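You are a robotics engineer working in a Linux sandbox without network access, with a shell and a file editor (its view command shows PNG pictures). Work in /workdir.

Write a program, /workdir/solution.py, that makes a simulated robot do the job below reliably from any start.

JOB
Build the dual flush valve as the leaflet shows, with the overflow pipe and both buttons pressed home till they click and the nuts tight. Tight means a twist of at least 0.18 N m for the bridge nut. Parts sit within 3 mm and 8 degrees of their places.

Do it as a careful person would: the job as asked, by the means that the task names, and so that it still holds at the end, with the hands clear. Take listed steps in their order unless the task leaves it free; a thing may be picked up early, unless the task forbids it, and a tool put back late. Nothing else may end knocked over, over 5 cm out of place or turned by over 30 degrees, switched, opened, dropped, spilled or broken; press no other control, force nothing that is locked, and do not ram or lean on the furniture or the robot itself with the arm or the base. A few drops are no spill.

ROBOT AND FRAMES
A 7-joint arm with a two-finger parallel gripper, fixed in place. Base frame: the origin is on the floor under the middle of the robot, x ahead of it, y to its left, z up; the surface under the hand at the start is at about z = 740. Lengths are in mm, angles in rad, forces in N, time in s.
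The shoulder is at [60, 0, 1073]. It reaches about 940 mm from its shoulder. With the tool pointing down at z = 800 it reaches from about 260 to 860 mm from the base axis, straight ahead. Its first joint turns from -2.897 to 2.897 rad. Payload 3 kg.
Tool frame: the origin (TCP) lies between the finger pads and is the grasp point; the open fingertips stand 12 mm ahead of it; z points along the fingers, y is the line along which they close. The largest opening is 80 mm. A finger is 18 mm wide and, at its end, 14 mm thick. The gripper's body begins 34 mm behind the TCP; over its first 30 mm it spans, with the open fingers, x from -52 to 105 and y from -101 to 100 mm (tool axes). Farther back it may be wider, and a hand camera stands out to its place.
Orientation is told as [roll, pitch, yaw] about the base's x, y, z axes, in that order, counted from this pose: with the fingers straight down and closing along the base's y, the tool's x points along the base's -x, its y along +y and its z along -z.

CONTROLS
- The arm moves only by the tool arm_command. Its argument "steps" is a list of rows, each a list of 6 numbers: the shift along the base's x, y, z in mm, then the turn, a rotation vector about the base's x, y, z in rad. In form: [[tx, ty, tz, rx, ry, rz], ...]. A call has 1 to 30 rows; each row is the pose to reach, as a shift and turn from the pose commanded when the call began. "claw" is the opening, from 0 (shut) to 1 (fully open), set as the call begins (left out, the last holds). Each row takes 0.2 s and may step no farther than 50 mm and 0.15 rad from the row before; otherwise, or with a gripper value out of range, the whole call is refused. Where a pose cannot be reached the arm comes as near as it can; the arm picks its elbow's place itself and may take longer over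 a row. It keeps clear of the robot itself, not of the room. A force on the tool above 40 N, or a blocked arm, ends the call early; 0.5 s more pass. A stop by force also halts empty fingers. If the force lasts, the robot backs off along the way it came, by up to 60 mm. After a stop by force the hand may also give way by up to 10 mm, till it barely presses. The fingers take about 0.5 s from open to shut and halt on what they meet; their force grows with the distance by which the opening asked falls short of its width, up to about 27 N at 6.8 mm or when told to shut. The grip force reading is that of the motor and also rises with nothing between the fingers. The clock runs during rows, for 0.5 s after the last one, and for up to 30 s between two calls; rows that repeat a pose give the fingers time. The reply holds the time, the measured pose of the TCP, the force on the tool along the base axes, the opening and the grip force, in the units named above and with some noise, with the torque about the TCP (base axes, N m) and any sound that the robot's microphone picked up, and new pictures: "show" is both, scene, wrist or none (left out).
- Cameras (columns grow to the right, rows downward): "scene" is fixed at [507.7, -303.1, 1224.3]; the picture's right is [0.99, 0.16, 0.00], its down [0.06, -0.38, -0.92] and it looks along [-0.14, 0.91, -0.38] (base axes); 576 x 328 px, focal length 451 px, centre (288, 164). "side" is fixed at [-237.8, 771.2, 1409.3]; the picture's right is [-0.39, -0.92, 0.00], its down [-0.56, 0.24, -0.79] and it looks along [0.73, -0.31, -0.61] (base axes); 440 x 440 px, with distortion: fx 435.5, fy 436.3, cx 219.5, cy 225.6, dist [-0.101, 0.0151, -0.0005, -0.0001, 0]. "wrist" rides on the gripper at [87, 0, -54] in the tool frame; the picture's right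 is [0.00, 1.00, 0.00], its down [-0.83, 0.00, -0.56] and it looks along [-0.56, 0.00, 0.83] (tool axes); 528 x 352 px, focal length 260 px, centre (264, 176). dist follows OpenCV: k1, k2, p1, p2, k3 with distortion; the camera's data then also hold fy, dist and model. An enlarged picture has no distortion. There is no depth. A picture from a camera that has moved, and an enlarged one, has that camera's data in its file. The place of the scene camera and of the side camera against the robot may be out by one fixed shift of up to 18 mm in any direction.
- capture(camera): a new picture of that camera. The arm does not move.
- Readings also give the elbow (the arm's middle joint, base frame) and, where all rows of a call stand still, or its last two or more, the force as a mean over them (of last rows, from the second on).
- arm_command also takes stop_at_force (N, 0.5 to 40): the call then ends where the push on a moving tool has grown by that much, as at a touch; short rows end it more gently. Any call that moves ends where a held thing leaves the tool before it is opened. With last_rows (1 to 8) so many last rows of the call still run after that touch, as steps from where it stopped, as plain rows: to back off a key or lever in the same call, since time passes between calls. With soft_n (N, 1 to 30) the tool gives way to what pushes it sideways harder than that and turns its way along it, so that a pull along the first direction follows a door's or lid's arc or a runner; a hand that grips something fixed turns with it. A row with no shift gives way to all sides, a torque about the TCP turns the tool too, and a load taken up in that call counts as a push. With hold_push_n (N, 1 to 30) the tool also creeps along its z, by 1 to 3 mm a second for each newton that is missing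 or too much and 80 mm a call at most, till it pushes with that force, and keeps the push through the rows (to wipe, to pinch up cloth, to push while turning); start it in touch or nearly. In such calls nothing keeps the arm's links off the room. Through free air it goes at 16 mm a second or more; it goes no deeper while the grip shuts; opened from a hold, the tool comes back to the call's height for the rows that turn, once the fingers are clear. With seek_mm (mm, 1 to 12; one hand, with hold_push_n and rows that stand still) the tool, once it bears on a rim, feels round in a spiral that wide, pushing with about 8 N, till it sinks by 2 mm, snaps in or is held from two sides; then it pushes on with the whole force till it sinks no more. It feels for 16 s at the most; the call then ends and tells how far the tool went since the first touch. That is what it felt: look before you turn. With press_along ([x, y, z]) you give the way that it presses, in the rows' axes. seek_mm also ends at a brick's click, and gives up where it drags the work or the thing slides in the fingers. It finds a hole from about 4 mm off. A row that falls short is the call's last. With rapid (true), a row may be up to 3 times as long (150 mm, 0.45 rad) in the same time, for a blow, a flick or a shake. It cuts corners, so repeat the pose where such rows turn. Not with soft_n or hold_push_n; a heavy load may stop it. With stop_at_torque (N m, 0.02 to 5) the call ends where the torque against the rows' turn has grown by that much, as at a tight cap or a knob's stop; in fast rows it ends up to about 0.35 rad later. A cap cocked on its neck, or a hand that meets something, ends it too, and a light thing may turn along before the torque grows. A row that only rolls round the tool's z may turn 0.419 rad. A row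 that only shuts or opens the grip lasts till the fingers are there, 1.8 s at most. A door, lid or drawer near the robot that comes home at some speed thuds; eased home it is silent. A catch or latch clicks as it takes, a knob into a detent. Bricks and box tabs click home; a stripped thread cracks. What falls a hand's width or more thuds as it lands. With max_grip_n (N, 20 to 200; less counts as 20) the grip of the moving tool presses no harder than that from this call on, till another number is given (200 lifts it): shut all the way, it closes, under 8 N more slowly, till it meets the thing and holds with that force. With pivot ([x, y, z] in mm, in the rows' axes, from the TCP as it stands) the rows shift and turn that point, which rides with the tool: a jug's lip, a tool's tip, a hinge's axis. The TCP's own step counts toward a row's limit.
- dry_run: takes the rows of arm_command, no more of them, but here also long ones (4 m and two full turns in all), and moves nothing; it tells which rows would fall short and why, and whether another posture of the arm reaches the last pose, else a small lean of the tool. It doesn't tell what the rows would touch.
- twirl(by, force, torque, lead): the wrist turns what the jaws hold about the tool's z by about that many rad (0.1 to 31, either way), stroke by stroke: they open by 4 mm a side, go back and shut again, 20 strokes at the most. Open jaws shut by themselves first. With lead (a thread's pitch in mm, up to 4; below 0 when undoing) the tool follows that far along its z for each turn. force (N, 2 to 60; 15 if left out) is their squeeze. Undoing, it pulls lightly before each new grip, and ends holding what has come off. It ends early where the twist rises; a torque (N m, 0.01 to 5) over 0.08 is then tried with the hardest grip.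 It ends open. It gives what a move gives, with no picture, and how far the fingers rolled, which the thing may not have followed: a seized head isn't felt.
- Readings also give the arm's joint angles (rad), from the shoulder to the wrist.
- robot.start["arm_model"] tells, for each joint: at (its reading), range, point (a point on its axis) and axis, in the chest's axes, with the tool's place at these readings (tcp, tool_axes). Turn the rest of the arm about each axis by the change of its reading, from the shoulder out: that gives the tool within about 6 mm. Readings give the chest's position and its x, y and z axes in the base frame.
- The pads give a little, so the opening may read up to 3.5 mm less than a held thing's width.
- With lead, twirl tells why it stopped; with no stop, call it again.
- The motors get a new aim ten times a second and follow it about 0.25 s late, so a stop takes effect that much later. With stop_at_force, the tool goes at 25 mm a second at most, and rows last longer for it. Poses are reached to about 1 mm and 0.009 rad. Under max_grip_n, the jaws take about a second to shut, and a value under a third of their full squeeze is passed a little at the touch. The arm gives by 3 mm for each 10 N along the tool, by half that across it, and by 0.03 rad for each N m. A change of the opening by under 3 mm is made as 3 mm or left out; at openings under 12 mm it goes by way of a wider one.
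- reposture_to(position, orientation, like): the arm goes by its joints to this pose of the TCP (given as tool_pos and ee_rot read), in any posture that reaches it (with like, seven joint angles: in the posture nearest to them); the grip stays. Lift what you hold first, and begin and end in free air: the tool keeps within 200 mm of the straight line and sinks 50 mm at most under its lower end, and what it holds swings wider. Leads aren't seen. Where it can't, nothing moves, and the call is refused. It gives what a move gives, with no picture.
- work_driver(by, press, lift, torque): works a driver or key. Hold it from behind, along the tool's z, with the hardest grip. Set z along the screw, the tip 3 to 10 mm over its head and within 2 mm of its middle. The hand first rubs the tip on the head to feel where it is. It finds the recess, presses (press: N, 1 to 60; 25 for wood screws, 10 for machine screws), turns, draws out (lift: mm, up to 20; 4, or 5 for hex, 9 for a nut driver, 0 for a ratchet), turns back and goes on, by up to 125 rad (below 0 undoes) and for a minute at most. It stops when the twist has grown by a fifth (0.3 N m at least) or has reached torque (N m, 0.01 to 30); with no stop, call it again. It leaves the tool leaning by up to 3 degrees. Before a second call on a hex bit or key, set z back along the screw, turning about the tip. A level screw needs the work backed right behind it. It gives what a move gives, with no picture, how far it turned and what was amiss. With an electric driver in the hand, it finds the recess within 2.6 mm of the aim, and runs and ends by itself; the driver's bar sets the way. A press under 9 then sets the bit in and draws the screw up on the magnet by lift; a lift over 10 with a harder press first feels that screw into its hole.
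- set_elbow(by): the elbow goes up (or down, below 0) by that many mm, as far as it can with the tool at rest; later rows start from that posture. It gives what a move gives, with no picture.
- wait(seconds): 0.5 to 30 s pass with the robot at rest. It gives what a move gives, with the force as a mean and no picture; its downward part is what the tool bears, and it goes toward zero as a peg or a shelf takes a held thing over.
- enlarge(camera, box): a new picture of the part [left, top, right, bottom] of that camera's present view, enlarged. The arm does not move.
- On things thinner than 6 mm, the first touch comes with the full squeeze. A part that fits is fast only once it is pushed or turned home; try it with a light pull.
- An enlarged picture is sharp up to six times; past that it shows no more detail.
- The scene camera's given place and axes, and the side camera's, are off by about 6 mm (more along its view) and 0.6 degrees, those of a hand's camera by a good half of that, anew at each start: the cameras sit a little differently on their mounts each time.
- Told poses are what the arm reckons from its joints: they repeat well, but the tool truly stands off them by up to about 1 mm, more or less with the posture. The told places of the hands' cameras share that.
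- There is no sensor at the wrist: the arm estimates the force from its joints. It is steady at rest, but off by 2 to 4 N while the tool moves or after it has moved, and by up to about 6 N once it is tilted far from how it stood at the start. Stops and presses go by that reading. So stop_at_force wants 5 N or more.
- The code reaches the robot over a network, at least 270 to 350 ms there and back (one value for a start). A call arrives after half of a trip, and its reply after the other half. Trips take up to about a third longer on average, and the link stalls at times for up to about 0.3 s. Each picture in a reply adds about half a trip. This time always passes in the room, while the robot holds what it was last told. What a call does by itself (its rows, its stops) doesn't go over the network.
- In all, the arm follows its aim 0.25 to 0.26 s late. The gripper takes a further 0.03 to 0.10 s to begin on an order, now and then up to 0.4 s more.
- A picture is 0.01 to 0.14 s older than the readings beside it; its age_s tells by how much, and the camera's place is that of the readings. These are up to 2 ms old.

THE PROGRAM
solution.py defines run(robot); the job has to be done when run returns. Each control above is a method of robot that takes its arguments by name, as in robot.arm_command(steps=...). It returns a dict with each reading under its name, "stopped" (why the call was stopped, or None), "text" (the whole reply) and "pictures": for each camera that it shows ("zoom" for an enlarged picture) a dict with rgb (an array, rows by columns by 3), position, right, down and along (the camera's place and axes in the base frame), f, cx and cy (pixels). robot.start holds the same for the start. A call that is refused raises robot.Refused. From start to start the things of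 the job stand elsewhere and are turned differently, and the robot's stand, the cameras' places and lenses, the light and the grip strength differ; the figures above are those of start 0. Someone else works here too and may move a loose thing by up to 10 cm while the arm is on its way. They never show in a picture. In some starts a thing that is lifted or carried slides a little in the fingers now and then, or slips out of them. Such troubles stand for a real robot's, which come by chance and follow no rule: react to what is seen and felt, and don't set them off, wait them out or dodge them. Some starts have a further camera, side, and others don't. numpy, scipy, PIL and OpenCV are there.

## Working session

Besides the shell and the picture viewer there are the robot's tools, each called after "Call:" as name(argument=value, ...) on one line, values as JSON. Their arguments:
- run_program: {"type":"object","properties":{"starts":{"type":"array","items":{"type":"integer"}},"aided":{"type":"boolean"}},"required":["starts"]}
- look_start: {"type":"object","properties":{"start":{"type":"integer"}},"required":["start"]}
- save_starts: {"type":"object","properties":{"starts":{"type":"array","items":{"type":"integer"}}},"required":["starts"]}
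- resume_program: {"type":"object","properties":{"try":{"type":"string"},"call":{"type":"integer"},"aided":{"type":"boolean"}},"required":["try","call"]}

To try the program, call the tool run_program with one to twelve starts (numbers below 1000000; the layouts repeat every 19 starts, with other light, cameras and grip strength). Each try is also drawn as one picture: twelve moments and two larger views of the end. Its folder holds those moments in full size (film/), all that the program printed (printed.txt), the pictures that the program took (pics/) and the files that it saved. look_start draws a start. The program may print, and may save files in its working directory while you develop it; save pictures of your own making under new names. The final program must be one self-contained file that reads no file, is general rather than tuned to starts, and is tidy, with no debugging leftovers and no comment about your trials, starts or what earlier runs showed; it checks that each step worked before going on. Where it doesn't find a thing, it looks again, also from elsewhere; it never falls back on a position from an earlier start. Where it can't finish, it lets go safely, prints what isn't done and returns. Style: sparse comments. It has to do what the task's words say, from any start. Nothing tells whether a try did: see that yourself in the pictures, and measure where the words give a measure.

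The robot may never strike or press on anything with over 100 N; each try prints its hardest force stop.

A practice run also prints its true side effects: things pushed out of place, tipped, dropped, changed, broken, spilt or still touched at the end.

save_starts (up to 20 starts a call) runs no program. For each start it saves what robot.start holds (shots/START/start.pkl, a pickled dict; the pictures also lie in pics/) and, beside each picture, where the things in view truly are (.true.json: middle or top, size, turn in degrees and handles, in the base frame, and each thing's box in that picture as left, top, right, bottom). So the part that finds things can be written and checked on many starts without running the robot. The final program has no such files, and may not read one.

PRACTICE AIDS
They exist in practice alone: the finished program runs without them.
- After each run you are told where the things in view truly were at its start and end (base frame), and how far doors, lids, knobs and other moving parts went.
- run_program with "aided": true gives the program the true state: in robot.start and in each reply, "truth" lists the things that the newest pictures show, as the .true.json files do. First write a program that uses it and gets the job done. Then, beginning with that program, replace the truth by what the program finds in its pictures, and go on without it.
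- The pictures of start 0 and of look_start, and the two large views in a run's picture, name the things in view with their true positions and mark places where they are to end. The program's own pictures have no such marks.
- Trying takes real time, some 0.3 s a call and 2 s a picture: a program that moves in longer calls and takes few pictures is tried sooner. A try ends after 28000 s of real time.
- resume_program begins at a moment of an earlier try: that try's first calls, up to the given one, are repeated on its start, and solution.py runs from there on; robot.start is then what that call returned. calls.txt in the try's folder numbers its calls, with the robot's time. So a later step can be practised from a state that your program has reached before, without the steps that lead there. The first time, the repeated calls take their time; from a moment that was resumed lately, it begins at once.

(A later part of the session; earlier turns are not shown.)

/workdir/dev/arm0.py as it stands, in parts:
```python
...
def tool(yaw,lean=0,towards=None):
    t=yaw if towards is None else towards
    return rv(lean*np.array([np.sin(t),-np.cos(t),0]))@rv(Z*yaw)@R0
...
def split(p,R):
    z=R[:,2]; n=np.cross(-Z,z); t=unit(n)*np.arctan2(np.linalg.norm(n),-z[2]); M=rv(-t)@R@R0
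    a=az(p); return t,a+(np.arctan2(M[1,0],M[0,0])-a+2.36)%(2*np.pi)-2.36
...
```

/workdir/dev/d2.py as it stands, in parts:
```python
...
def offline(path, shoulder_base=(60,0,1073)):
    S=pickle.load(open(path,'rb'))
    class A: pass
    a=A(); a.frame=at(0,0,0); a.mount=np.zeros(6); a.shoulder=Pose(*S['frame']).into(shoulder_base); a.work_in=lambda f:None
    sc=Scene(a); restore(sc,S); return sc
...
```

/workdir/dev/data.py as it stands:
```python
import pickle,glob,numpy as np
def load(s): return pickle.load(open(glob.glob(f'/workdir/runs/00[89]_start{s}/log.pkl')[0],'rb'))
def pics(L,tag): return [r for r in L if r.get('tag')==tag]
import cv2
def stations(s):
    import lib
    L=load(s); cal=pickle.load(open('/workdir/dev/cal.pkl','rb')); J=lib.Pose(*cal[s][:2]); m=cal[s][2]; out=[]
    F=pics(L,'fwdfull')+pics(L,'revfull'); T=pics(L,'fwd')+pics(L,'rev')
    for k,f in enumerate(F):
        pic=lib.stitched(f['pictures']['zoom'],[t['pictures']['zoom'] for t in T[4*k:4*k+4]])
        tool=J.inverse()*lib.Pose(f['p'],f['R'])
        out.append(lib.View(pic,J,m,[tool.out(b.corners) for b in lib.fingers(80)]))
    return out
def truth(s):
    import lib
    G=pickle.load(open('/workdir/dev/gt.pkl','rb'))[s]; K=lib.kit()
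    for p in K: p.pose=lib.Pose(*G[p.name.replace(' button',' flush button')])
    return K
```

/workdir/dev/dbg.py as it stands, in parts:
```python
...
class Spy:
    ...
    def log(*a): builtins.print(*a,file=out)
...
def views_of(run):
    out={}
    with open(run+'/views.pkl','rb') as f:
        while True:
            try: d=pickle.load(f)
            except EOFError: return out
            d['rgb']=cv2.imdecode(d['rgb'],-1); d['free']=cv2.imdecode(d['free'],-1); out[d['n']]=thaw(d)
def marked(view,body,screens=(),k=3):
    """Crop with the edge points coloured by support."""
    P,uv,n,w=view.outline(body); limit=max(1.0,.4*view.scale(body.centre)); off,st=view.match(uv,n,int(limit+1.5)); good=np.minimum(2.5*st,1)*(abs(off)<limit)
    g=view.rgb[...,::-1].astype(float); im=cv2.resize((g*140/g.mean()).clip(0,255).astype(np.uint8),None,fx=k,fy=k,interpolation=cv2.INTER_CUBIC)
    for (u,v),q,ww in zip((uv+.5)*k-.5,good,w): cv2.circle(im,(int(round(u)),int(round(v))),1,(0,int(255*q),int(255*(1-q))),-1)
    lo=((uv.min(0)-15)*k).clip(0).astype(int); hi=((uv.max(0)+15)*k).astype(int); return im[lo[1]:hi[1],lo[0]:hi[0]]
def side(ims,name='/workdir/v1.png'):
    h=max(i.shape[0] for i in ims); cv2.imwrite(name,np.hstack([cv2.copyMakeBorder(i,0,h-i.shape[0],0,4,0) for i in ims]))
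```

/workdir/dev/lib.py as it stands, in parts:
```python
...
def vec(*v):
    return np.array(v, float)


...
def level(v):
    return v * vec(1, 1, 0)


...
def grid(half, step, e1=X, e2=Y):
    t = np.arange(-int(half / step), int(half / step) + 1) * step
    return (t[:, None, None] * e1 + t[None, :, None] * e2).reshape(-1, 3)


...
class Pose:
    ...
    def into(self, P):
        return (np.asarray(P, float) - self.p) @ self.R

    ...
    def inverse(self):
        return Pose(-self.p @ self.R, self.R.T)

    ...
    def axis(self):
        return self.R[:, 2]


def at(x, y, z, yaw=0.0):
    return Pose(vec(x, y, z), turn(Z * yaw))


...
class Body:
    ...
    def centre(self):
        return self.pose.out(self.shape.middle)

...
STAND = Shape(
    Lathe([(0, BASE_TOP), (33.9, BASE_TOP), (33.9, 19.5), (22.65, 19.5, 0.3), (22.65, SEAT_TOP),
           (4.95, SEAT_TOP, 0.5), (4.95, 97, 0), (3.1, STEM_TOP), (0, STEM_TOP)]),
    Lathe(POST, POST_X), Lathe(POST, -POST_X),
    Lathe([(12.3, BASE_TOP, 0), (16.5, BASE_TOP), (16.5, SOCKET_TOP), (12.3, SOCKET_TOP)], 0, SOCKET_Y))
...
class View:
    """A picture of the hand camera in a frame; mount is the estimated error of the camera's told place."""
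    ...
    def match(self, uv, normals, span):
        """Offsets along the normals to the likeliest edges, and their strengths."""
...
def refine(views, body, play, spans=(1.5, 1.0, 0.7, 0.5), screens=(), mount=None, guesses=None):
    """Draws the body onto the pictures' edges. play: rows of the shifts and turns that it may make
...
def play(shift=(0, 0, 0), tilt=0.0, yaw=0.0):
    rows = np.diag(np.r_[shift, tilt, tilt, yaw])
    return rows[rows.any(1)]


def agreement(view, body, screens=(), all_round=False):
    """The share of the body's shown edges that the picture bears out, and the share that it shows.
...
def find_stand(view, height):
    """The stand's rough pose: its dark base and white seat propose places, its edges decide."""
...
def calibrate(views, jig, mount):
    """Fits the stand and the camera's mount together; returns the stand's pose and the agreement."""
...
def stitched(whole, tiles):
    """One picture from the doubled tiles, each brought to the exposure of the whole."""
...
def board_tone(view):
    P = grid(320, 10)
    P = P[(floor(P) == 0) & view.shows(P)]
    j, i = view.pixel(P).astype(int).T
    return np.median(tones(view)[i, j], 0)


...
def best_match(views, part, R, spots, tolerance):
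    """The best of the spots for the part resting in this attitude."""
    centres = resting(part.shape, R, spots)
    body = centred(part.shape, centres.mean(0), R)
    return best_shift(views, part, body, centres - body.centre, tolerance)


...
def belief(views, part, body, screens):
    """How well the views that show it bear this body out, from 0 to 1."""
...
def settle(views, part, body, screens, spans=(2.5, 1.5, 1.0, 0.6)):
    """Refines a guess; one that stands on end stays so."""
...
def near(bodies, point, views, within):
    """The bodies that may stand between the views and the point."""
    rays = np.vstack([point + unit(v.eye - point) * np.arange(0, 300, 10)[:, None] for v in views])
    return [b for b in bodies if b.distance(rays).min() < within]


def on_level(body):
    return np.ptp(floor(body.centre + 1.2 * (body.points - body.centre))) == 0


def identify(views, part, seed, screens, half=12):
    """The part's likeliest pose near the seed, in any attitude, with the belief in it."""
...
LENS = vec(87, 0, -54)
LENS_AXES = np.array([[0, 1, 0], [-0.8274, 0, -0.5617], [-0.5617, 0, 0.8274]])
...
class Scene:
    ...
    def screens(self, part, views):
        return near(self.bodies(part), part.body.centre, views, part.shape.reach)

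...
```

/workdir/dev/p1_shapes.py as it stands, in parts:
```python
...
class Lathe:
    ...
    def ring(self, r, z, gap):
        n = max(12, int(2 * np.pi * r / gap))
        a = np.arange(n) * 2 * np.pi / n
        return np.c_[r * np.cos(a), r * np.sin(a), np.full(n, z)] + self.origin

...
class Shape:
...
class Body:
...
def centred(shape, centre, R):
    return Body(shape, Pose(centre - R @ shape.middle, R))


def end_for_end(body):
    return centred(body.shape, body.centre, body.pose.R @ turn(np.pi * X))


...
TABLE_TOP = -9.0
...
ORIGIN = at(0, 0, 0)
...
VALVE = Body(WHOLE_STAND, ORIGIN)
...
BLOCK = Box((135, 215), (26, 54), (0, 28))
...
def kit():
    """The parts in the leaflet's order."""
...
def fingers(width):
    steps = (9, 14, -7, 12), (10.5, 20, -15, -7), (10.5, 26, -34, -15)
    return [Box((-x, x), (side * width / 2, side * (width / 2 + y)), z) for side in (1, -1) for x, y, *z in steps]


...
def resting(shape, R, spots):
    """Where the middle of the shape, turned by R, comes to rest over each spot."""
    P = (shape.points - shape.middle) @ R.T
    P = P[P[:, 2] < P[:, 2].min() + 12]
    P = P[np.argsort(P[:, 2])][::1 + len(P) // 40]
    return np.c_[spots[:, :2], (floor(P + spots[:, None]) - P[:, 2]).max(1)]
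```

```bash
cd /workdir/dev; cat p2_vision.py; cat d2.py
```

```text
# ---------------------------------------------------------------- vision

BINS = 8
CAMERA_PLAY = vec(4, 4, 4, 0.006, 0.006, 0.006)


class View:
    """A picture of the hand camera in a frame; mount is the estimated error of the camera's told place."""

    def __init__(self, picture, frame, mount, blind=()):
        self.rgb = picture["rgb"]
        self.size = np.array(self.rgb.shape[1::-1])
        self.f = picture["f"]
        self.c = vec(picture["cx"], picture["cy"]) - 0.5
        u, _, vt = np.linalg.svd(np.array([picture[k] for k in ("right", "down", "along")]))
        self.told = frame.into(picture["position"]), u @ vt @ frame.R
        self.set_mount(mount)
        self.free = np.ones(self.rgb.shape[:2], np.uint8)
        for corners in blind:
            cv2.fillConvexPoly(self.free, cv2.convexHull(self.pixel(corners).astype(np.int32)), 0)
        self.cache = {}

    def set_mount(self, mount):
        self.eye = self.told[0] + mount[:3] @ self.told[1]
        self.axes = turn(mount[3:]).T @ self.told[1]

    def pixel(self, P):
        q = (P - self.eye) @ self.axes.T
        return self.f * q[..., :2] / np.maximum(q[..., 2:], 1) + self.c

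    def on_plane(self, uv, z):
        ray = np.append((uv - self.c) / self.f, 1) @ self.axes
        return self.eye + ray * (z - self.eye[2]) / min(ray[2], -1e-3)

    def scale(self, P):
        return self.f / max((P - self.eye) @ self.axes[2], 1)

    def shows(self, P, margin=2):
        uv = self.pixel(P)
        ok = ((uv > margin) & (uv < self.size - 1 - margin)).all(-1)
        j, i = np.clip(uv, 0, self.size - 1).astype(int).T
        return ok & (self.free[i, j] > 0)

    def outline(self, body):
        P, T, weight = body.edges(self.eye)
        uv = self.pixel(P)
        t = self.pixel(P + 0.1 * T) - uv
        t /= np.linalg.norm(t, axis=1)[:, None] + 1e-9
        return P, uv, np.c_[-t[:, 1], t[:, 0]], weight

    def slopes(self, shrink=1.0):
        image = self.rgb.astype(np.float32)
        if shrink > 1:
            image = cv2.resize(image, None, fx=1 / shrink, fy=1 / shrink, interpolation=cv2.INTER_AREA)
        image = cv2.GaussianBlur(image, (0, 0), 0.9 if shrink < 1.5 else 0.7)
        return cv2.Sobel(image, -1, 1, 0) / 8, cv2.Sobel(image, -1, 0, 1) / 8

    def responses(self, shrink):
        """For each direction, how near each pixel is to an edge that faces that way, from 0 to 255."""
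        if ("responses", shrink) not in self.cache:
            gx, gy = self.slopes(shrink)
            xx, yy, xy = (gx * gx).sum(2), (gy * gy).sum(2), (gx * gy).sum(2)
            way = 0.5 * np.arctan2(2 * xy, xx - yy)
            size = np.sqrt(np.hypot(xx - yy, 2 * xy))
            v, u = np.indices(size.shape, np.float32)
            du, dv = np.cos(way), np.sin(way)
            sides = [cv2.remap(size, u + k * du, v + k * dv, cv2.INTER_LINEAR,
                               borderMode=cv2.BORDER_REPLICATE) for k in (-1, 1, -3, 3)]
            crest = (size >= sides[0]) & (size >= sides[1])
            sharp = (size - 0.8 * np.minimum(sides[2], sides[3]) - 2 * np.median(size)).clip(0)
            strength = crest * sharp / (sharp + 3)
            maps = []
            for k in range(BINS):
                m = (strength * np.cos(way - k * np.pi / BINS) ** 8).astype(np.float32)
                near = cv2.dilate(m, np.ones((3, 3)))
                maps.append(packed(np.maximum.reduce([m, 0.8 * near, 0.35 * cv2.dilate(near, np.ones((3, 3)))])))
            self.cache["responses", shrink] = np.array(maps)
        return self.cache["responses", shrink]

    def match(self, uv, normals, span):
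        """Offsets along the normals to the likeliest edges, and their strengths."""
        s = np.arange(-span - 1, span + 2)
        xy = (uv[:, None] + s[:, None] * normals[:, None]).astype(np.float32)
        if "slopes" not in self.cache:
            self.cache["slopes"] = [np.rint(128 * g).astype(np.int16) for g in self.slopes()]
        gx, gy = (cv2.remap(g, xy[..., 0], xy[..., 1], cv2.INTER_LINEAR) / 128 for g in self.cache["slopes"])
        nx, ny = normals[:, None, :1], normals[:, None, 1:]
        across = np.linalg.norm(gx * nx + gy * ny, axis=2)
        along = np.linalg.norm(gy * nx - gx * ny, axis=2)
        m = across[:, 1:-1]
        peak = (m >= across[:, :-2]) & (m >= across[:, 2:]) & (m > 2.5 * along[:, 1:-1]) & (m > 2.5)
        merit = peak * m / (m + 10) * np.exp(-0.5 * (s[1:-1] / (0.6 * span)) ** 2)
        i, k = np.arange(len(uv)), merit.argmax(1)
        a, b, c = across[i, k], across[i, k + 1], across[i, k + 2]
        offset = s[k + 1] + np.clip(0.5 * (a - c) / np.minimum(a - 2 * b + c, -1e-3), -0.5, 0.5)
        return offset, (merit[i, k] > 0) * b / (b + 8)


def packed(shares):
    return np.rint(255 * shares).astype(np.uint8)


def gather(maps, layer, uv, shifts):
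    """The maps' values at each point under each shift; 0 outside."""
    h, w = maps.shape[1:]
    uv, shifts = np.rint(uv).astype(np.int32), np.rint(shifts).astype(np.int32)
    u, v = uv[:, 0] + shifts[:, :1], uv[:, 1] + shifts[:, 1:]
    inside = (u >= 0) & (u < w) & (v >= 0) & (v < h)
    return maps.take(layer * (h * w) + v * w + u, mode="clip") * inside


def unhidden(view, P, screens):
    ok = view.shows(P)
    for screen in screens:
        if ok.any():
            ok[ok] = ~screen.hides(P[ok], view.eye)
    return ok


def edge_scores(view, body, shifts, tolerance, screens=None):
    """How well the body's edges lie on the picture's, for each shift of the body."""
    centre = body.centre
    shrink = 2 ** max(0.0, round(2 * np.log2(tolerance * view.scale(centre))) / 2)
    P, uv, normals, weight = view.outline(body)
    if screens is not None:
        weight = weight * unhidden(view, P, screens)
    layer = np.rint(np.arctan2(normals[:, 1], normals[:, 0]) * BINS / np.pi).astype(np.int32) % BINS
    moves = view.pixel(centre + shifts) - view.pixel(centre)
    values = gather(view.responses(shrink), layer, (uv + 0.5) / shrink - 0.5, moves / shrink)
    return values @ (weight / (weight.sum() + 2) / 255).astype(np.float32)


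def refine(views, body, play, spans=(1.5, 1.0, 0.7, 0.5), screens=(), mount=None, guesses=None):
    """Draws the body onto the pictures' edges. play: rows of the shifts and turns that it may make
    (one sigma each). With mount, that is fitted too. guesses: where each view shows the body."""
    n = len(play)
    sigma = np.r_[np.ones(n), CAMERA_PLAY if mount is not None else []]
    x = np.r_[np.zeros(n), mount if mount is not None else []]
    start = body

    def apply():
        move = x[:n] @ play
        if mount is not None:
            for view in views:
                view.set_mount(x[n:])
        return Body(start.shape, start.pose.turned(move[3:], start.centre).moved(move[:3]))

    for span in spans:
        terms = []
        for k, view in enumerate(views):
            P, uv, normals, weight = view.outline(body)
            ok = unhidden(view, P, screens)
            if ok.sum() < 5:
                continue
            P, uv, normals, weight = P[ok], uv[ok], normals[ok], weight[ok]
            pixels = max(2, round(span * view.scale(body.centre)))
            if guesses is not None:
                offset = normals @ (guesses[k] - view.pixel(body.centre))
            else:
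                offset, strength = view.match(uv, normals, pixels)
                weight = weight * strength
            terms.append((view, body.pose.into(P), uv + offset[:, None] * normals, normals, weight, pixels / 4))
        for _ in range(4):
            H, g = np.diag(sigma ** -2), -x / sigma ** 2
            for view, local, target, normals, weight, soft in terms:
                P = body.pose.out(local)
                q = (P - view.eye) @ view.axes.T
                error = ((target - view.pixel(P)) * normals).sum(1)
                a = np.c_[normals, -(normals * q[:, :2]).sum(1) / q[:, 2]] * view.f / q[:, 2:]
                pull = a @ view.axes
                J = np.c_[pull, np.cross(P - body.centre, pull)] @ play.T
                if mount is not None:
                    J = np.c_[J, -a, -np.cross(q, a)]
                w = weight / (1 + (error / soft) ** 2) / (4 * soft ** 2)
                H, g = H + J.T @ (J * w[:, None]), g + J.T @ (w * error)
            x = x + np.linalg.solve(H, g)
            body = apply()
    if mount is not None:
        mount[:] = x[n:]
    return body


def play(shift=(0, 0, 0), tilt=0.0, yaw=0.0):
    rows = np.diag(np.r_[shift, tilt, tilt, yaw])
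    return rows[rows.any(1)]


def agreement(view, body, screens=(), all_round=False):
    """The share of the body's shown edges that the picture bears out, and the share that it shows.
    With all_round, edges that all run one way count for little."""
    P, uv, normals, weight = view.outline(body)
    ok = unhidden(view, P, screens)
    if ok.sum() < 5:
        return 0.0, 0.0
    normals, shown = normals[ok], weight[ok]
    limit = max(1.0, 0.4 * view.scale(body.centre))
    offset, strength = view.match(uv[ok], normals, int(limit + 1.5))
    good = shown * np.minimum(2.5 * strength, 1) * (abs(offset) < limit)
    share = good.sum() / shown.sum()
    if all_round:
        borne, whole = (abs(np.linalg.det(normals.T * w @ normals)) for w in (good, shown))
        share = min(share, 1.1 * np.sqrt(borne / (whole + 1e-6)))
    return float(share), float(shown.sum() / weight.sum())


def find_stand(view, height):
    """The stand's rough pose: its dark base and white seat propose places, its edges decide."""
    cell, half = 2.5, 36
    t = np.arange(-240, 240) * cell
    P = view.on_plane(view.size * vec(0.5, 0.35), height + BASE_TOP) + t[None, :, None] * X + t[:, None, None] * Y
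    uv = view.pixel(P).astype(np.float32)
    grey = cv2.remap(cv2.cvtColor(view.rgb, cv2.COLOR_RGB2GRAY), uv[..., 0], uv[..., 1], cv2.INTER_LINEAR)
    Q = grid(half * cell, cell, Y, X).reshape(2 * half + 1, 2 * half + 1, 3)
    proposals = []
    for yaw in np.arange(0, 180, 5) * DEG:
        x, y, _ = np.moveaxis(Q @ turn(Z * yaw), -1, 0)
        pattern = np.where((abs(x) < 80) & (abs(y) < 60), 60, 150)
        pattern[(np.hypot(x, y) < 34) | (np.hypot(abs(x) - POST_X, y) < 11)] = 210
        likeness = cv2.matchTemplate(grey, pattern.astype(np.uint8), cv2.TM_CCOEFF_NORMED)
        for _ in range(2):
            _, score, _, (j, i) = cv2.minMaxLoc(likeness)
            proposals.append((score, P[i + half, j + half] - Z * BASE_TOP, yaw))
            cv2.circle(likeness, (j, i), half, 0, -1)
    best = 0.0, None
    shifts = grid(14, 2)
    for _, p, yaw in sorted(proposals, key=lambda c: -c[0])[:12]:
        for flip in (0, np.pi):
            stand = Body(WHOLE_STAND, Pose(p, turn(Z * (yaw + flip))))
            scores = edge_scores(view, stand, shifts, 2.5)
            if scores.max() > best[0]:
                best = scores.max(), stand.pose.moved(shifts[scores.argmax()])
    return best


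def calibrate(views, jig, mount):
    """Fits the stand and the camera's mount together; returns the stand's pose and the agreement."""
    stand = Body(STAND, jig)
    free = play((10, 10, 6), yaw=0.1)
    for half, step in ((20, 2.0), (6, 1.0)):
        guesses = []
        for view in views:
            shifts = grid(half, step, *view.axes[:2])
            best = shifts[edge_scores(view, stand, shifts, step).argmax()]
            guesses.append(view.pixel(stand.centre + best))
        stand = refine(views, stand, free, (8,), mount=mount, guesses=guesses)
        stand = refine(views, stand, free, (3, 2, 1.2), mount=mount)
    stand = refine(views, stand, free, (1, 0.7, 0.7), mount=mount)
    return stand.pose, min(agreement(view, stand)[0] for view in views)


TILES = (0, 0, 264, 176), (264, 0, 528, 176), (0, 110, 264, 286), (264, 110, 528, 286)


def stitched(whole, tiles):
    """One picture from the doubled tiles, each brought to the exposure of the whole."""
    rgb = np.zeros((2 * TILES[-1][3], 2 * TILES[-1][2], 3), np.uint8)
    for (left, top, right, bottom), tile in zip(TILES, tiles):
        gain = whole["rgb"][top:bottom, left:right].mean((0, 1)) / tile["rgb"].mean((0, 1))
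        rgb[2 * top:2 * bottom, 2 * left:2 * right] = (tile["rgb"] * gain).clip(0, 255)
    return dict(tiles[0], rgb=rgb)
from dbg import *
import sys
def offline(path, shoulder_base=(60,0,1073)):
    S=pickle.load(open(path,'rb'))
    class A: pass
    a=A(); a.frame=at(0,0,0); a.mount=np.zeros(6); a.shoulder=Pose(*S['frame']).into(shoulder_base); a.work_in=lambda f:None
    sc=Scene(a); restore(sc,S); return sc
if __name__=='__main__':
    sc=offline('/workdir/runs/021_start6/state132.pkl'); show(sc); print(sc.arm.shoulder)
    p=sc.parts[1]; room=sc.room(p)
    import lib
    found=[]
    for e,h in holds(p,p.pose):
        g=judge(room,p,p.pose,e,h,np.inf,np.inf)
        if g and g.cost<RULED_OUT: found.append((g.cost,h,g))
    found.sort(key=lambda f:f[0])
    for c,h,g in found[:25]:
        held=g.tool.inverse()*p.pose
        print(round(c),(h[:3]/DEG).round(),h[3],may_fit(p,held),fitting(room,p,held) is not None)
```

```bash
cd /workdir/dev; cat > r1.py <<'E'
from dbg import *
import json,glob,sys
run='/workdir/runs/037_start210/pics/'
def pic(n):
    d=json.load(open(run+'%03d_zoom.json'%n)); d['rgb']=cv2.imread(run+'%03d_zoom.png'%n)[...,::-1].copy(); return d
def view(p,frame,mount,w=40):
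    A=np.array([p[k] for k in('right','down','along')]); R=A.T@LENS_AXES; tool=frame.inverse()*Pose(np.array(p['position'])-R@LENS,R)
    return View(p,frame,mount,[tool.out(b.corners) for b in fingers(w)])
ns=sorted(int(f[-12:-9]) for f in glob.glob(run+'*_zoom.json')); print(ns)
base=at(0,0,0); mount=np.zeros(6)
s,jig=find_stand(view(pic(2),base,mount,80),740-TABLE_TOP)
jig,s=calibrate([view(pic(n),base,mount,80) for n in (5,7,10,12,15,17)],jig,mount); print(s,jig.p,mount)
pans=[view(stitched(pic(a[0]),[pic(n) for n in a[1:]]),jig,mount,80) for a in np.reshape(ns[7:37],(6,5))]
white=np.median([board_tone(v) for v in pans],0)*[1,1,np.nan]
parts=kit(); VALVE.pose=ORIGIN; ring=parts[2]; parts[0].fitted=parts[1].fitted=True
known=[VALVE,Body(Shape(BLOCK),ORIGIN),parts[0].body,parts[1].body]
out=[]
for pair,xy in(((296,299),(104,650)),((313,315),(100,625)),((332,335),(93,603))):
    vs=[view(pic(n),jig,mount) for n in pair]
    for v in vs: v.white=white
    seed=centred(ring.shape,resting(ring.shape,np.eye(3),level(jig.into(vec(*xy,749)))[None])[0],np.eye(3))
    sc,b=best_match(vs,ring,np.eye(3),seed.centre+grid(30,2),1.5)
    scr=near(known,b.centre,vs,40)
    a=settle(vs,ring,b,scr); u=settle(vs,ring,end_for_end(a[1]),scr)
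    i=identify(vs,ring,a[1],known)
    print(pair,'up',round(a[0],2),a[1].centre,'down',round(u[0],2),'id',round(i[0],2),i[1].centre,i[1].pose.axis, on_level(a[1]))
    out+=[marked(v,a[1],k=1) for v in vs]
side(out)
pickle.dump(dict(jig=(jig.p,jig.R),mount=mount,white=white),open('r1.pkl','wb'))
E
python r1.py; sed -n 1,200p p1_shapes.py | grep -n -i -B1 -A3 ring
```

```text
34-
35:    def ring(self, r, z, gap):
36-        n = max(12, int(2 * np.pi * r / gap))
37-        a = np.arange(n) * 2 * np.pi / n
38-        return np.c_[r * np.cos(a), r * np.sin(a), np.full(n, z)] + self.origin
--
40-    def skin(self, gap):
41:        rings = [self.ring(*(a + t * (b - a)), gap) for a, b in self.walls
42-                 for t in np.linspace(0, 1, 2 + int((b[1] - a[1]) / gap))]
43:        return np.vstack(rings)
44-
45-    def hulls(self):
46:        return [np.vstack([self.ring(r + 1.5, z, 6) for z in (z0 - 1.5, z1 + 1.5)]) for r, z0, z1 in self.drums]
47-
48-    def edges(self, eye, gap):
49-        rows = []
--
51-            if weight:
52:                P = self.ring(r, z, gap)
53-                rows.append(np.c_[P, np.cross(Z, P - self.origin) / r, np.full(len(P), weight)])
54-        e = eye - self.origin
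55-        for (r0, z0), (r1, z1) in self.walls:Traceback (most recent call last):
  File "/workdir/dev/r1.py", line 9, in <module>
    ns=sorted(int(f[-12:-9]) for f in glob.glob(run+'*_zoom.json')); print(ns)
  File "/workdir/dev/r1.py", line 9, in <genexpr>
    ns=sorted(int(f[-12:-9]) for f in glob.glob(run+'*_zoom.json')); print(ns)
              ~~~^^^^^^^^^^^
ValueError: invalid literal for int() with base 10: '96_'
```

```bash
cd /workdir/dev; sed -i 's/f\[-12:-9\]/f[-13:-10]/' r1.py; python r1.py; grep -n "RING\|ring\b" p1_shapes.py | head -20
```

```text
[2, 5, 7, 10, 12, 15, 17, 22, 23, 24, 25, 26, 31, 32, 33, 34, 35, 41, 42, 43, 45, 46, 50, 51, 52, 53, 54, 59, 60, 61, 62, 63, 68, 69, 70, 71, 72, 77, 82, 86, 88, 92, 94, 99, 102, 106, 110, 113, 116, 121, 125, 131, 134, 139, 143, 148, 152, 158, 163, 170, 171, 196, 197, 200, 201, 206, 209, 215, 220, 238, 242, 247, 252, 264, 266, 273, 277, 283, 284, 326, 327, 331, 332, 335, 339, 354, 357, 375, 378]
0.7659585945006744 [267.22 578.62 749.96] [ 2.29  0.36 -1.21  0.    0.01  0.01]
35:    def ring(self, r, z, gap):
41:        rings = [self.ring(*(a + t * (b - a)), gap) for a, b in self.walls
46:        return [np.vstack([self.ring(r + 1.5, z, 6) for z in (z0 - 1.5, z1 + 1.5)]) for r, z0, z1 in self.drums]
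52:                P = self.ring(r, z, gap)
285:        Part("ballast ring", collar(19, 11), "gold", 38, (0, 9), 13, at(0, 0, flange), tube_top, tube),Traceback (most recent call last):
  File "/workdir/dev/r1.py", line 19, in <module>
    vs=[view(pic(n),jig,mount) for n in pair]
             ~~~^^^
  File "/workdir/dev/r1.py", line 5, in pic
    d=json.load(open(run+'%03d_zoom.json'%n)); d['rgb']=cv2.imread(run+'%03d_zoom.png'%n)[...,::-1].copy(); return d
                ~~~~^^^^^^^^^^^^^^^^^^^^^^^^
FileNotFoundError: [Errno 2] No such file or directory: '/workdir/runs/037_start210/pics/296_zoom.json'
```

```bash
cd /workdir/dev; sed -i 's/(296,299)/(335,339)/; s/(313,315)/(354,357)/; s/((332,335),/((375,378),/' r1.py; python r1.py; sed -n 195,318p p1_shapes.py
```

```text
[2, 5, 7, 10, 12, 15, 17, 22, 23, 24, 25, 26, 31, 32, 33, 34, 35, 41, 42, 43, 45, 46, 50, 51, 52, 53, 54, 59, 60, 61, 62, 63, 68, 69, 70, 71, 72, 77, 82, 86, 88, 92, 94, 99, 102, 106, 110, 113, 116, 121, 125, 131, 134, 139, 143, 148, 152, 158, 163, 170, 171, 196, 197, 200, 201, 206, 209, 215, 220, 238, 242, 247, 252, 264, 266, 273, 277, 283, 284, 326, 327, 331, 332, 335, 339, 354, 357, 375, 378]
0.7659585945006744 [267.22 578.62 749.96] [ 2.29  0.36 -1.21  0.    0.01  0.01]
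(335, 339) up 0.39 [-164.28  -65.13    5.17] down 0.4 id 0.58 [-165.37  -64.64    2.77] [-0.02  0.01 -1.  ] True
(354, 357) up 0.46 [-180.33  -99.37    4.97] down 0.52 id 0.57 [-180.62  -98.94    2.89] [ 0.06 -0.01 -1.  ] True
(375, 378) up 0.51 [-139.53 -106.27    4.96] down 0.57 id 0.57 [-140.17 -105.99    3.51] [-0.01  0.   -1.  ] True
    Lathe(POST, POST_X), Lathe(POST, -POST_X),
    Lathe([(12.3, BASE_TOP, 0), (16.5, BASE_TOP), (16.5, SOCKET_TOP), (12.3, SOCKET_TOP)], 0, SOCKET_Y))
BASE = Box((-80, 80), (-53, 77), (0, BASE_TOP))
WHOLE_STAND = Shape(*STAND.pieces, BASE, gap=5)
ORIGIN = at(0, 0, 0)
# The stand is loose: this is where it was last seen.
VALVE = Body(WHOLE_STAND, ORIGIN)
BOARD = Box((-320, 320), (-194.5, 85.5), (TABLE_TOP, 0))
BLOCK = Box((135, 215), (26, 54), (0, 28))
PEG = Lathe([(0, 0), (9, 0), (9, 10), (4.5, 10), (4.5, 18), (0, 18)], -140, 30.4)
SEAL_REST = at(*PEG.origin[:2], 10)
LEAFLET = Shape(Box((-210, 210), (0, 297), (-6, 0)), gap=6)
LEAFLET_LEAN = 60 * DEG
ROD_X, BRIDGE_TOP = 17.0, POST_SHOULDER + 12


def turned_part(*profile, gap=2.0):
    return Shape(Lathe(profile), gap=gap)


def collar(r, h):
    return turned_part((11.5, 0), (r, 0), (r, h - 1.7, 0.5), (r - 1.45, h, 0.5), (11.5, h))


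def button(r):
    return turned_part((4.3, 0), (r, 0), (r, 8.3, 0.7), (r - 1.5, 9.5, 0), (r - 1.5, 10.5, 0), (r, 11.8, 0.7),
                       (r - 2, 14), (0, 14), (0, 8), (4.3, 8, 0), gap=1.5)


SEAL = turned_part((5.25, 0, 0.3), (25.9, 0), (25.9, 5, 0.5), (5.25, 5))
TUBE = turned_part((5.45, 0), (21, 0), (21, 4.6), (11, 4.6, 0.3), (11, 77, 0.5), (9.5, 80, 0.5), (5.45, 80, 2))
PIPE = turned_part((8.55, 0), (10.4, 0), (10.4, 1.6, 0), (11.8, 1.6, 0.7), (11.8, 103.4, 0.7), (10.4, 103.4, 0),
                   (10.4, 105), (8.55, 105))
NUT = turned_part((4.4, 0), (7.5, 0), (7.5, 4.2, 0.2), (13.5, 4.2), (13.5, 15), (4.4, 15, 2.5), gap=1.5)
ROD = turned_part((0, 0), (2.5, 0), (3.95, 2.3, 0.2), (3.95, 26, 0.2), (7.9, 26), (7.9, 47.7), (3.9, 47.7, 0.2),
                  (3.9, 54.5, 0.3), (2.7, 56, 0.5), (0, 56), gap=1.5)
BRIDGE = Shape(Box((-72, 72), (-16, 16), (0, 12)), *[Hole(4.45, x, 0, z) for z in (0, 12)
                                                      for x in (-POST_X, -ROD_X, ROD_X, POST_X)])


@dataclass(eq=False)
class Part:
    """The pads bear on the band, girth apart, with the TCP at grip.
    seat is its pose on the stand, tip the top of what guides it there: the part onto, or the stand.
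    Once fitted it is on that guide, lift above its seat; locked means clicked home or tight."""

    name: str
    shape: Shape
    colour: str
    girth: float
    band: tuple
    grip: float
    seat: Pose
    tip: float
    onto: object = None
    pose: Pose = None
    fitted: bool = False
    lift: float = 0.0
    locked: bool = False
    done: bool = False

    @property
    def clicks(self):
        return self.shape is PIPE or self.colour == "chrome"

    @property
    def proud(self):
        """How high it rests above its seat till it is pressed or screwed home."""
        return 8.0 if self.shape is NUT else 3.0 * self.clicks

    @property
    def place(self):
        return VALVE.pose * self.seat

    @property
    def body(self):
        return Body(self.shape, self.place.moved(Z * self.lift) if self.fitted else self.pose)


def kit():
    """The parts in the leaflet's order."""
    flange, tube_top = SEAT_TOP + 10.5, SEAT_TOP + 85.5
    rod_foot, rod_top = BRIDGE_TOP - 26, BRIDGE_TOP + 30
    tube = Part("lift tube", TUBE, "white", 22, (20, 77), 68, at(0, 0, SEAT_TOP + 5.5), STEM_TOP)
    bridge = Part("valve bridge", BRIDGE, "grey", 32, (0, 12), 13, at(0, 0, POST_SHOULDER), POST_TOP)
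    green, blue = (Part(f"{colour} push rod", ROD, colour, 16, (26, 48), 43, at(x, 0, rod_foot), BRIDGE_TOP, bridge)
                   for colour, x in (("green", -ROD_X), ("blue", ROD_X)))
    return [
        Part("flush seal", SEAL, "black", 52, (0, 5), 8, at(0, 0, SEAT_TOP), STEM_TOP),
        tube,
        Part("ballast ring", collar(19, 11), "gold", 38, (0, 9), 13, at(0, 0, flange), tube_top, tube),
        Part("large float", collar(25, 26), "blue", 50, (0, 24), 25, at(0, 0, flange + 11.2), tube_top, tube),
        Part("small float", collar(21, 20), "green", 42, (0, 18), 18, at(0, 0, flange + 37.4), tube_top, tube),
        Part("overflow pipe", PIPE, "grey", 24, (35, 102), 88, at(0, SOCKET_Y, BASE_TOP + 1.5), SOCKET_TOP),
        bridge,
        Part("left bridge nut", NUT, "black", 27, (4, 15), 15, at(-POST_X, 0, BRIDGE_TOP), POST_TOP),
        Part("right bridge nut", NUT, "black", 27, (4, 15), 15, at(POST_X, 0, BRIDGE_TOP), POST_TOP),
        green,
        blue,
        Part("small button", button(11), "chrome", 22, (0, 12), 14, at(-ROD_X, 0, rod_top - 7.4), rod_top, green),
        Part("large button", button(15), "chrome", 30, (0, 12), 14, at(ROD_X, 0, rod_top - 7.4), rod_top, blue)]


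def fingers(width):
    steps = (9, 14, -7, 12), (10.5, 20, -15, -7), (10.5, 26, -34, -15)
    return [Box((-x, x), (side * width / 2, side * (width / 2 + y)), z) for side in (1, -1) for x, y, *z in steps]


def floor(P):
    """The height of what lies under each point."""
    z = np.where(np.hypot(P[..., 0] - PEG.origin[0], P[..., 1] - PEG.origin[1]) < PEG.radius, 10.0, TABLE_TOP)
    for box, Q in (BOARD, P), (BASE, VALVE.pose.into(P)), (BLOCK, P):
        x, y = Q[..., 0], Q[..., 1]
        over = (x > box.lo[0]) & (x < box.hi[0]) & (y > box.lo[1]) & (y < box.hi[1])
        z = np.maximum(z, np.where(over, box.hi[2], TABLE_TOP))
    return z


def resting(shape, R, spots):
    """Where the middle of the shape, turned by R, comes to rest over each spot."""
    P = (shape.points - shape.middle) @ R.T
    P = P[P[:, 2] < P[:, 2].min() + 12]
    P = P[np.argsort(P[:, 2])][::1 + len(P) // 40]
    return np.c_[spots[:, :2], (floor(P + spots[:, None]) - P[:, 2]).max(1)]
```

View /workdir/v1.png

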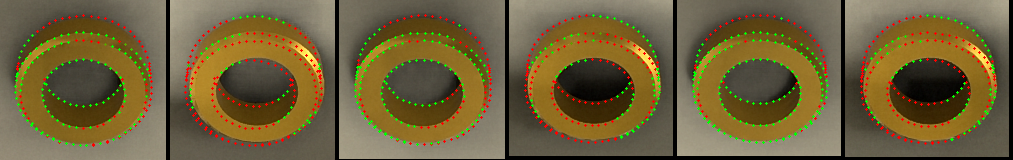

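```bash
cd /workdir/dev; cat >> r1.py <<'E'
print()
for pair,xy in(((335,339),(104,650)),((354,357),(100,625)),((375,378),(93,603))):
    vs=[view(pic(n),jig,mount) for n in pair]
    for v in vs: v.white=white
    seed=centred(ring.shape,resting(ring.shape,np.eye(3),level(jig.into(vec(*xy,749)))[None])[0],np.eye(3))
    sc,b=best_match(vs,ring,np.eye(3),seed.centre+grid(30,2),1.5)
    for zs in (.2,.5,1,2):
        u=refine(vs,b,play((3,3,zs)),(2.5,1.5,1,.6)); d=refine(vs,end_for_end(u),play((3,3,zs)),(2.5,1.5,1,.6))
        print(pair,zs,'up %.2f'%belief(vs,ring,u,[]),u.centre,'down %.2f'%belief(vs,ring,d,[]),d.centre)
    for v in vs:
        u=refine([v],b,play((3,3,.05)),(2.5,1.5,1,.6)); print('   single %.2f'%belief([v],ring,u,[]),u.centre, v.eye)
print('stand')
for n in (5,7,10,12,15,17,326,331):
    v=view(pic(n),jig,mount,80); print(n,agreement(v,Body(STAND,ORIGIN)))
E
python r1.py | tail -32
```

```text
0.7659585945006744 [267.22 578.62 749.96] [ 2.29  0.36 -1.21  0.    0.01  0.01]
(335, 339) up 0.39 [-164.28  -65.13    5.17] down 0.4 id 0.58 [-165.37  -64.64    2.77] [-0.02  0.01 -1.  ] True
(354, 357) up 0.46 [-180.33  -99.37    4.97] down 0.52 id 0.57 [-180.62  -98.94    2.89] [ 0.06 -0.01 -1.  ] True
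(375, 378) up 0.51 [-139.53 -106.27    4.96] down 0.57 id 0.57 [-140.17 -105.99    3.51] [-0.01  0.   -1.  ] True

(335, 339) 0.2 up 0.39 [-164.28  -65.13    5.17] down 0.40 [-163.9   -65.01    5.13]
(335, 339) 0.5 up 0.72 [-165.3   -64.73    3.16] down 0.60 [-165.34  -64.68    2.88]
(335, 339) 1 up 0.72 [-165.34  -64.68    3.02] down 0.61 [-165.34  -64.67    2.85]
(335, 339) 2 up 0.71 [-165.35  -64.66    2.98] down 0.61 [-165.34  -64.67    2.85]
   single 0.67 [-163.75  -65.06    5.49] [-36.17 -99.13 204.74]
   single 0.63 [-165.03  -66.48    5.49] [-154.34 -198.52  204.64]
(354, 357) 0.2 up 0.46 [-180.33  -99.37    4.97] down 0.52 [-180.52  -99.45    4.41]
(354, 357) 0.5 up 0.71 [-180.87  -99.01    3.57] down 0.60 [-180.91  -98.98    3.34]
(354, 357) 1 up 0.71 [-180.91  -98.97    3.46] down 0.60 [-180.92  -98.98    3.32]
(354, 357) 2 up 0.71 [-180.92  -98.96    3.43] down 0.60 [-180.92  -98.97    3.32]
   single 0.72 [-179.54  -99.23    5.49] [ -48.76 -131.    204.54]
   single 0.62 [-180.51 -100.51    5.49] [-160.61 -237.38  204.63]
(375, 378) 0.2 up 0.51 [-139.53 -106.27    4.96] down 0.57 [-139.83 -106.29    4.35]
(375, 378) 0.5 up 0.70 [-140.11 -106.02    3.77] down 0.61 [-140.15 -106.01    3.54]
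(375, 378) 1 up 0.71 [-140.16 -105.98    3.66] down 0.61 [-140.16 -106.      3.52]
(375, 378) 2 up 0.72 [-140.17 -105.97    3.63] down 0.61 [-140.16 -106.      3.52]
   single 0.70 [-138.95 -106.22    5.49] [  -5.84 -140.92  205.74]
   single 0.62 [-139.82 -107.39    5.49] [-123.67 -241.81  206.14]
stand
5 (0.8411550511277962, 0.9798792756539235)
7 (0.8324623455172107, 1.0)
10 (0.8125266288502009, 0.9672691048811726)
12 (0.8020904597860832, 0.917073893084555)
15 (0.8249552644819232, 1.0)
17 (0.7659585945006744, 1.0)
326 (0.4410859077917838, 0.989828538215635)
331 (0.3384358557211031, 1.0)
```

```bash
cd /workdir/dev; cat > r2.py <<'E'
from d2 import *
import glob,re,os
for run in sorted(glob.glob('/workdir/runs/033_*'))[int(sys.argv[1])::3]:
    V=views_of(run); ns=sorted(V); L=open(run+'/log.txt').read().split('\n'); row=[]
    for i,l in enumerate(L):
        m=re.match(r'== bring (.*) #(\d+)',l)
        if not m: continue
        n=int(m[2]); sc=offline(run+'/state%d.pkl'%n); p=[p for p in sc.parts if p.name==m[1]][0]
        if p.pose is None or p.pose.axis[2]<.9999 or p.fitted: continue
        vs=[V[k] for k in ns if k>n][:2]; scr=sc.screens(p,vs)
        s,b=settle(vs,p,p.body,scr)
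        u=refine(vs,b,play((3,3,1),yaw=0 if p.shape.round else .05),(2.5,1.5,1,.6),scr)
        z0=resting(p.shape,p.pose.R,u.centre[None])[0][2]
        row.append('%s %.2f/%.2f %+.1f'%(p.name.split()[-1][:4],s,belief(vs,p,u,scr),u.centre[2]-z0))
    print(run[-3:],L[0][:40] if 'jig' in L[0] else [l for l in L if l.startswith('jig')][0][:34],' | '.join(row))
E
nproc; (python r2.py 0 & python r2.py 1 & python r2.py 2; wait)
```

```text
2
201 jig [479.56 578.38 748.62] [-1.19  1.8   seal 0.70/0.73 +9.3 | tube 0.71/0.72 +0.2 | ring 0.75/0.75 -0.4 | floa 0.72/0.72 +0.1 | pipe 0.68/0.70 -0.4 | brid 0.86/0.86 +0.0 | brid 0.80/0.80 -0.2 | nut 0.78/0.73 +0.5 | nut 0.77/0.76 +0.1 | rod 0.65/0.65 +0.0 | rod 0.76/0.76 +0.1 | butt 0.81/0.82 +0.6 | butt 0.81/0.81 +0.4
204 jig [514.13 471.96 748.74] [-2.62  1.64  seal 0.68/0.64 +9.4 | tube 0.67/0.67 +0.1 | ring 0.70/0.71 +0.0 | floa 0.70/0.69 -0.4 | floa 0.67/0.67 -0.2 | pipe 0.57/0.57 -0.3 | brid 0.78/0.78 +0.1 | nut 0.71/0.74 -0.5 | nut 0.71/0.72 +0.1 | rod 0.65/0.69 -0.4 | rod 0.74/0.75 -0.4 | butt 0.71/0.74 +0.8 | butt 0.76/0.75 -0.1
207 jig [373.04 542.72 748.51] [ 1.12 -3.56  seal 0.72/0.66 +9.5 | tube 0.72/0.72 -0.5 | ring 0.71/0.70 -0.1 | floa 0.72/0.72 -0.1 | floa 0.72/0.73 -0.3 | pipe 0.75/0.75 -0.5 | brid 0.80/0.80 -0.1 | nut 0.66/0.70 -0.2 | rod 0.67/0.70 -0.6 | rod 0.71/0.73 -0.4 | butt 0.77/0.78 +0.1 | butt 0.80/0.81 +0.3
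200 jig [444.69 542.84 748.72] [ 3.38 -0.39  seal 0.78/0.72 +9.3 | tube 0.75/0.76 -0.0 | ring 0.76/0.76 +0.2 | floa 0.74/0.73 -0.2 | floa 0.75/0.75 -0.2 | pipe 0.73/0.78 -0.8 | brid 0.82/0.82 -0.2 | nut 0.76/0.78 -0.1 | nut 0.76/0.74 -0.2 | rod 0.72/0.72 -0.3 | rod 0.75/0.76 -0.6 | butt 0.81/0.81 +0.4 | butt 0.82/0.82 +0.0
203 jig [409.49 578.8  749.56] [-1.4   0.51  seal 0.82/0.79 +9.2 | tube 0.77/0.76 -0.5 | floa 0.77/0.76 -0.3 | floa 0.81/0.80 -0.2 | pipe 0.67/0.67 -0.4 | brid 0.91/0.91 -0.1 | nut 0.74/0.74 -0.1 | nut 0.72/0.73 -0.1 | rod 0.77/0.77 -0.4 | rod 0.76/0.76 -0.6 | butt 0.83/0.84 -0.0 | butt 0.83/0.83 +0.0
206 jig [444.35 401.49 748.4 ] [ 1.61  2.26  seal 0.76/0.75 +9.5 | tube 0.72/0.73 -0.1 | tube 0.74/0.75 -0.3 | ring 0.73/0.73 -0.2 | floa 0.72/0.71 -0.2 | floa 0.75/0.75 -0.1 | pipe 0.72/0.74 -0.7 | brid 0.80/0.80 -0.0 | nut 0.80/0.81 -0.4 | rod 0.75/0.78 -0.6 | rod 0.70/0.70 -0.1 | butt 0.80/0.80 -0.2 | butt 0.82/0.81 +0.2
202 jig [444.33 542.59 749.07] [1.19 4.69 1. seal 0.67/0.75 +9.0 | seal 0.76/0.68 +9.2 | tube 0.72/0.73 -0.3 | tube 0.70/0.70 -0.3 | floa 0.72/0.72 -0.4 | floa 0.72/0.73 -0.2 | pipe 0.71/0.72 -0.7 | brid 0.84/0.84 -0.2 | nut 0.72/0.73 -0.2 | nut 0.74/0.73 -0.2 | rod 0.62/0.62 -0.2 | rod 0.69/0.69 -0.2 | butt 0.82/0.81 +0.5 | butt 0.82/0.83 +0.3
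205 jig [479.79 506.24 748.36] [ 2.48  1.81  seal 0.67/0.69 +9.5 | seal 0.65/0.69 +9.4 | tube 0.66/0.66 -0.0 | ring 0.75/0.76 -0.3 | floa 0.72/0.72 -0.3 | floa 0.72/0.71 -0.3 | pipe 0.68/0.72 -0.4 | brid 0.85/0.85 +0.0 | nut 0.74/0.74 -0.3 | nut 0.72/0.72 -0.3 | rod 0.54/0.54 -0.2 | rod 0.72/0.71 -0.2 | butt 0.74/0.75 +0.1 | butt 0.77/0.78 +0.3
208 jig [373.03 542.58 748.53] [ 1.33  2.59  seal 0.67/0.66 +9.4 | tube 0.75/0.76 -0.3 | ring 0.71/0.71 +0.0 | floa 0.71/0.71 +0.0 | floa 0.72/0.72 -0.1 | pipe 0.71/0.71 -0.4 | brid 0.86/0.86 +0.0 | nut 0.67/0.67 -0.2 | rod 0.61/0.59 -0.4 | rod 0.60/0.59 -0.2 | butt 0.67/0.68 +0.2
```

```bash
cd /workdir/dev; cat ed.py; for f in b2 b3 b4; do echo "--- $f"; cat $f.py; done; cat par.sh; cat g0.py; cat build.sh
```

```text
def sub(f,*pairs):
    s=open(f).read()
    for a,b in zip(pairs[::2],pairs[1::2]):
        assert a in s,(f,a); s=s.replace(a,b)
    open(f,'w').write(s)
--- b2
from d2 import *
import glob,re,data
RUNS=[r for r in sorted(glob.glob('/workdir/runs/02[67]_*')+glob.glob('/workdir/runs/03[0134]_*'))]
half=int(sys.argv[1]); seen=set()
for run in RUNS[half::2]:
    try: V=views_of(run); L=open(run+'/log.txt').read().split('\n')
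    except Exception: continue
    states=sorted(glob.glob(run+'/state*.pkl'),key=lambda f:int(f.split('state')[1][:-4]))
    if not states: continue
    sc=offline(states[0]); K=data.truth(int(run.split('start')[1])%19)
    T=[(q.name.split()[-1],q.body.centre) for q in K]+[(m[1].split()[-1],vec(*map(float,m[2].split()))) for l in L for m in [re.match(r'  TRUTH (.*?) \[(.*?)\]',l)] if m]
    for l in L:
        m=re.match(r'== (bring|secure|survey).*#(\d+)',l)
        if m:
            try: sc=offline(run+'/state%s.pkl'%m[2])
            except FileNotFoundError: pass
        m=re.match(r'    id (.*) \[(\d+), (\d+)\] ([\d.]+) \[(.*)\] (\d+)',l)
        if not m or not .38<float(m[4])<.63: continue
        p=[q for q in sc.parts if q.name==m[1]][0]; c=vec(*map(float,m[5].split())); key=(run,p.shape,*np.round(c/15))
        if key in seen or p.shape is BRIDGE or int(m[3]) not in V: continue
        seen.add(key); views=[V[int(m[2])],V[int(m[3])]]; others=[x for x in sc.bodies(p) if norm(x.centre-c)>10]
        b,body=identify(views,p,centred(p.shape,c,np.eye(3)),others)
        true=any(n==p.name.split()[-1] and norm(level(t-body.centre))<8 for n,t in T)
        print('T' if true else 'F','%.2f'%b,'old',m[4],run[-12:],m[2],p.name,c,m[6],body.centre.round(),round(angle(body.pose.axis,Z)/DEG),'OVER' if overlaps(body,others) else '',np.round([agreement(v,body,others,True)[0] for v in views],2),flush=True)
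--- b3
"""Collects close-up pairs of tilted parts with a reference pose."""
from d2 import *
import glob,re
out=[]; seen=set()
for run in sorted(glob.glob('/workdir/runs/02[67]_*')+glob.glob('/workdir/runs/03[0134]_*')):
    try: V=views_of(run); L=open(run+'/log.txt').read().split('\n')
    except Exception: continue
    states=sorted(glob.glob(run+'/state*.pkl'),key=lambda f:int(f.split('state')[1][:-4]))
    if not states: continue
    st=states[0]
    for l in L:
        m=re.match(r'== (bring|secure|survey).*#(\d+)',l)
        if m and run+'/state%s.pkl'%m[2] in states: st=run+'/state%s.pkl'%m[2]
        m=re.match(r'    id (.*) \[(\d+), (\d+)\] ([\d.]+) \[(.*)\] (\d+)',l)
        if not m or float(m[4])<.56 or not 8<int(m[6])<170 or int(m[3]) not in V: continue
        c=vec(*map(float,m[5].split())); key=(run,m[1],*np.round(c/15))
        if key in seen: continue
        seen.add(key); views=[{k:x for k,x in V[int(n)].__dict__.items() if k!='cache'} for n in (m[2],m[3])]
        out.append((st,m[1],int(m[2]),float(m[4]),c,int(m[6]),views))
pickle.dump(out,open('/tmp/tilted.pkl','wb')); print(len(out))
--- b4
from d2 import *
C=pickle.load(open('/tmp/tilted.pkl','rb')); half=int(sys.argv[1]); bad=0; t0=time.time()
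for k,(st,name,n,old,c,tilt,views) in list(enumerate(C))[half::2]:
    sc=offline(st); p=[q for q in sc.parts if q.name==name][0]; views=[thaw(v) for v in views]; others=[x for x in sc.bodies(p) if norm(x.centre-c)>10]
    b,body=identify(views,p,centred(p.shape,c+level(np.random.default_rng(k).normal(size=3))*3,np.eye(3)),others); t=angle(body.pose.axis,Z)/DEG
    if b<old-.08 or norm(body.centre-c)>3: bad+=1; print(k,st[14:-4],name,n,'old',old,c,tilt,'new %.2f'%b,body.centre.round(),round(t),flush=True)
print('bad',bad,'of',len(C[half::2]),round(time.time()-t0))
export OMP_NUM_THREADS=1 OPENBLAS_NUM_THREADS=1
(timeout 540 python3 $1 0 2 4 6 8 10 12 14 16 18 > /tmp/a.txt 2>&1 & timeout 540 python3 $1 1 3 5 7 9 11 13 15 17 > /tmp/b.txt 2>&1; wait); sort -n -s /tmp/a.txt /tmp/b.txt
from lib import *
from data import *
import time,sys
cal=pickle.load(open('cal.pkl','rb')); LF=pickle.load(open('leaf.pkl','rb'))
for s in map(int,sys.argv[1:]):
    K=truth(s); sh=Pose(*cal[s][:2]).into([60,0,1073]); leaf=Pose(*LF[s]).moved(3*Z); t0=time.time(); line=[]
    for p in K:
        room=Room(sh,FIXTURE,STAND_SKIN,KEEP_OUT[(KEEP_OUT[:,0]<0)|(KEEP_OUT[:,1]<45)],leaf.out(LEAFLET_SKIN),*[q.body.points for q in K if q is not p]); txt=p.name.split()[0][0]+p.name.split()[-1][:3]+':'; pose=p.pose
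        if pose.axis[2]>.999 and p.shape is not SEAL: pose=Pose(vec(*pose.p[:2],0 if pose.p[2]>-4 else -9),pose.R)
        for n in range(4):
            g=plan(room,p,pose)
            if not g: txt+='FAIL'; break
            held=g.tool.inverse()*pose; sl=angle(held.axis,-Z)
            txt+='[l%.0f p%.0f g%.0f c%.0f%s]'%(angle(g.tool.axis,-Z)/DEG,sl/DEG,room.gap(g.tool,g.width),g.cost,' ax'*bool(g.girth!=p.girth)) if sl>.05 or g.cost>45 or txt[-1]!=':' else ''
            if fitting(room,p,held): break
            r=setting_down(room,p,held,g.girth)
            if not r: txt+='NOSET'; break
            tool,pose=r
            txt+='>(%.0f,%.0f l%.0f t%.0f)'%(*pose.p[:2],angle(tool.axis,-Z)/DEG,angle((tool*held).axis,Z)/DEG)
        p.pose=p.place; p.fitted=True
        if txt[-1]!=':': line.append(txt)
    print('%2d'%s,'%2.0fs'%(time.time()-t0),*line,flush=True)
cd /workdir/dev; cat p[0-9]_*.py > lib.py
```

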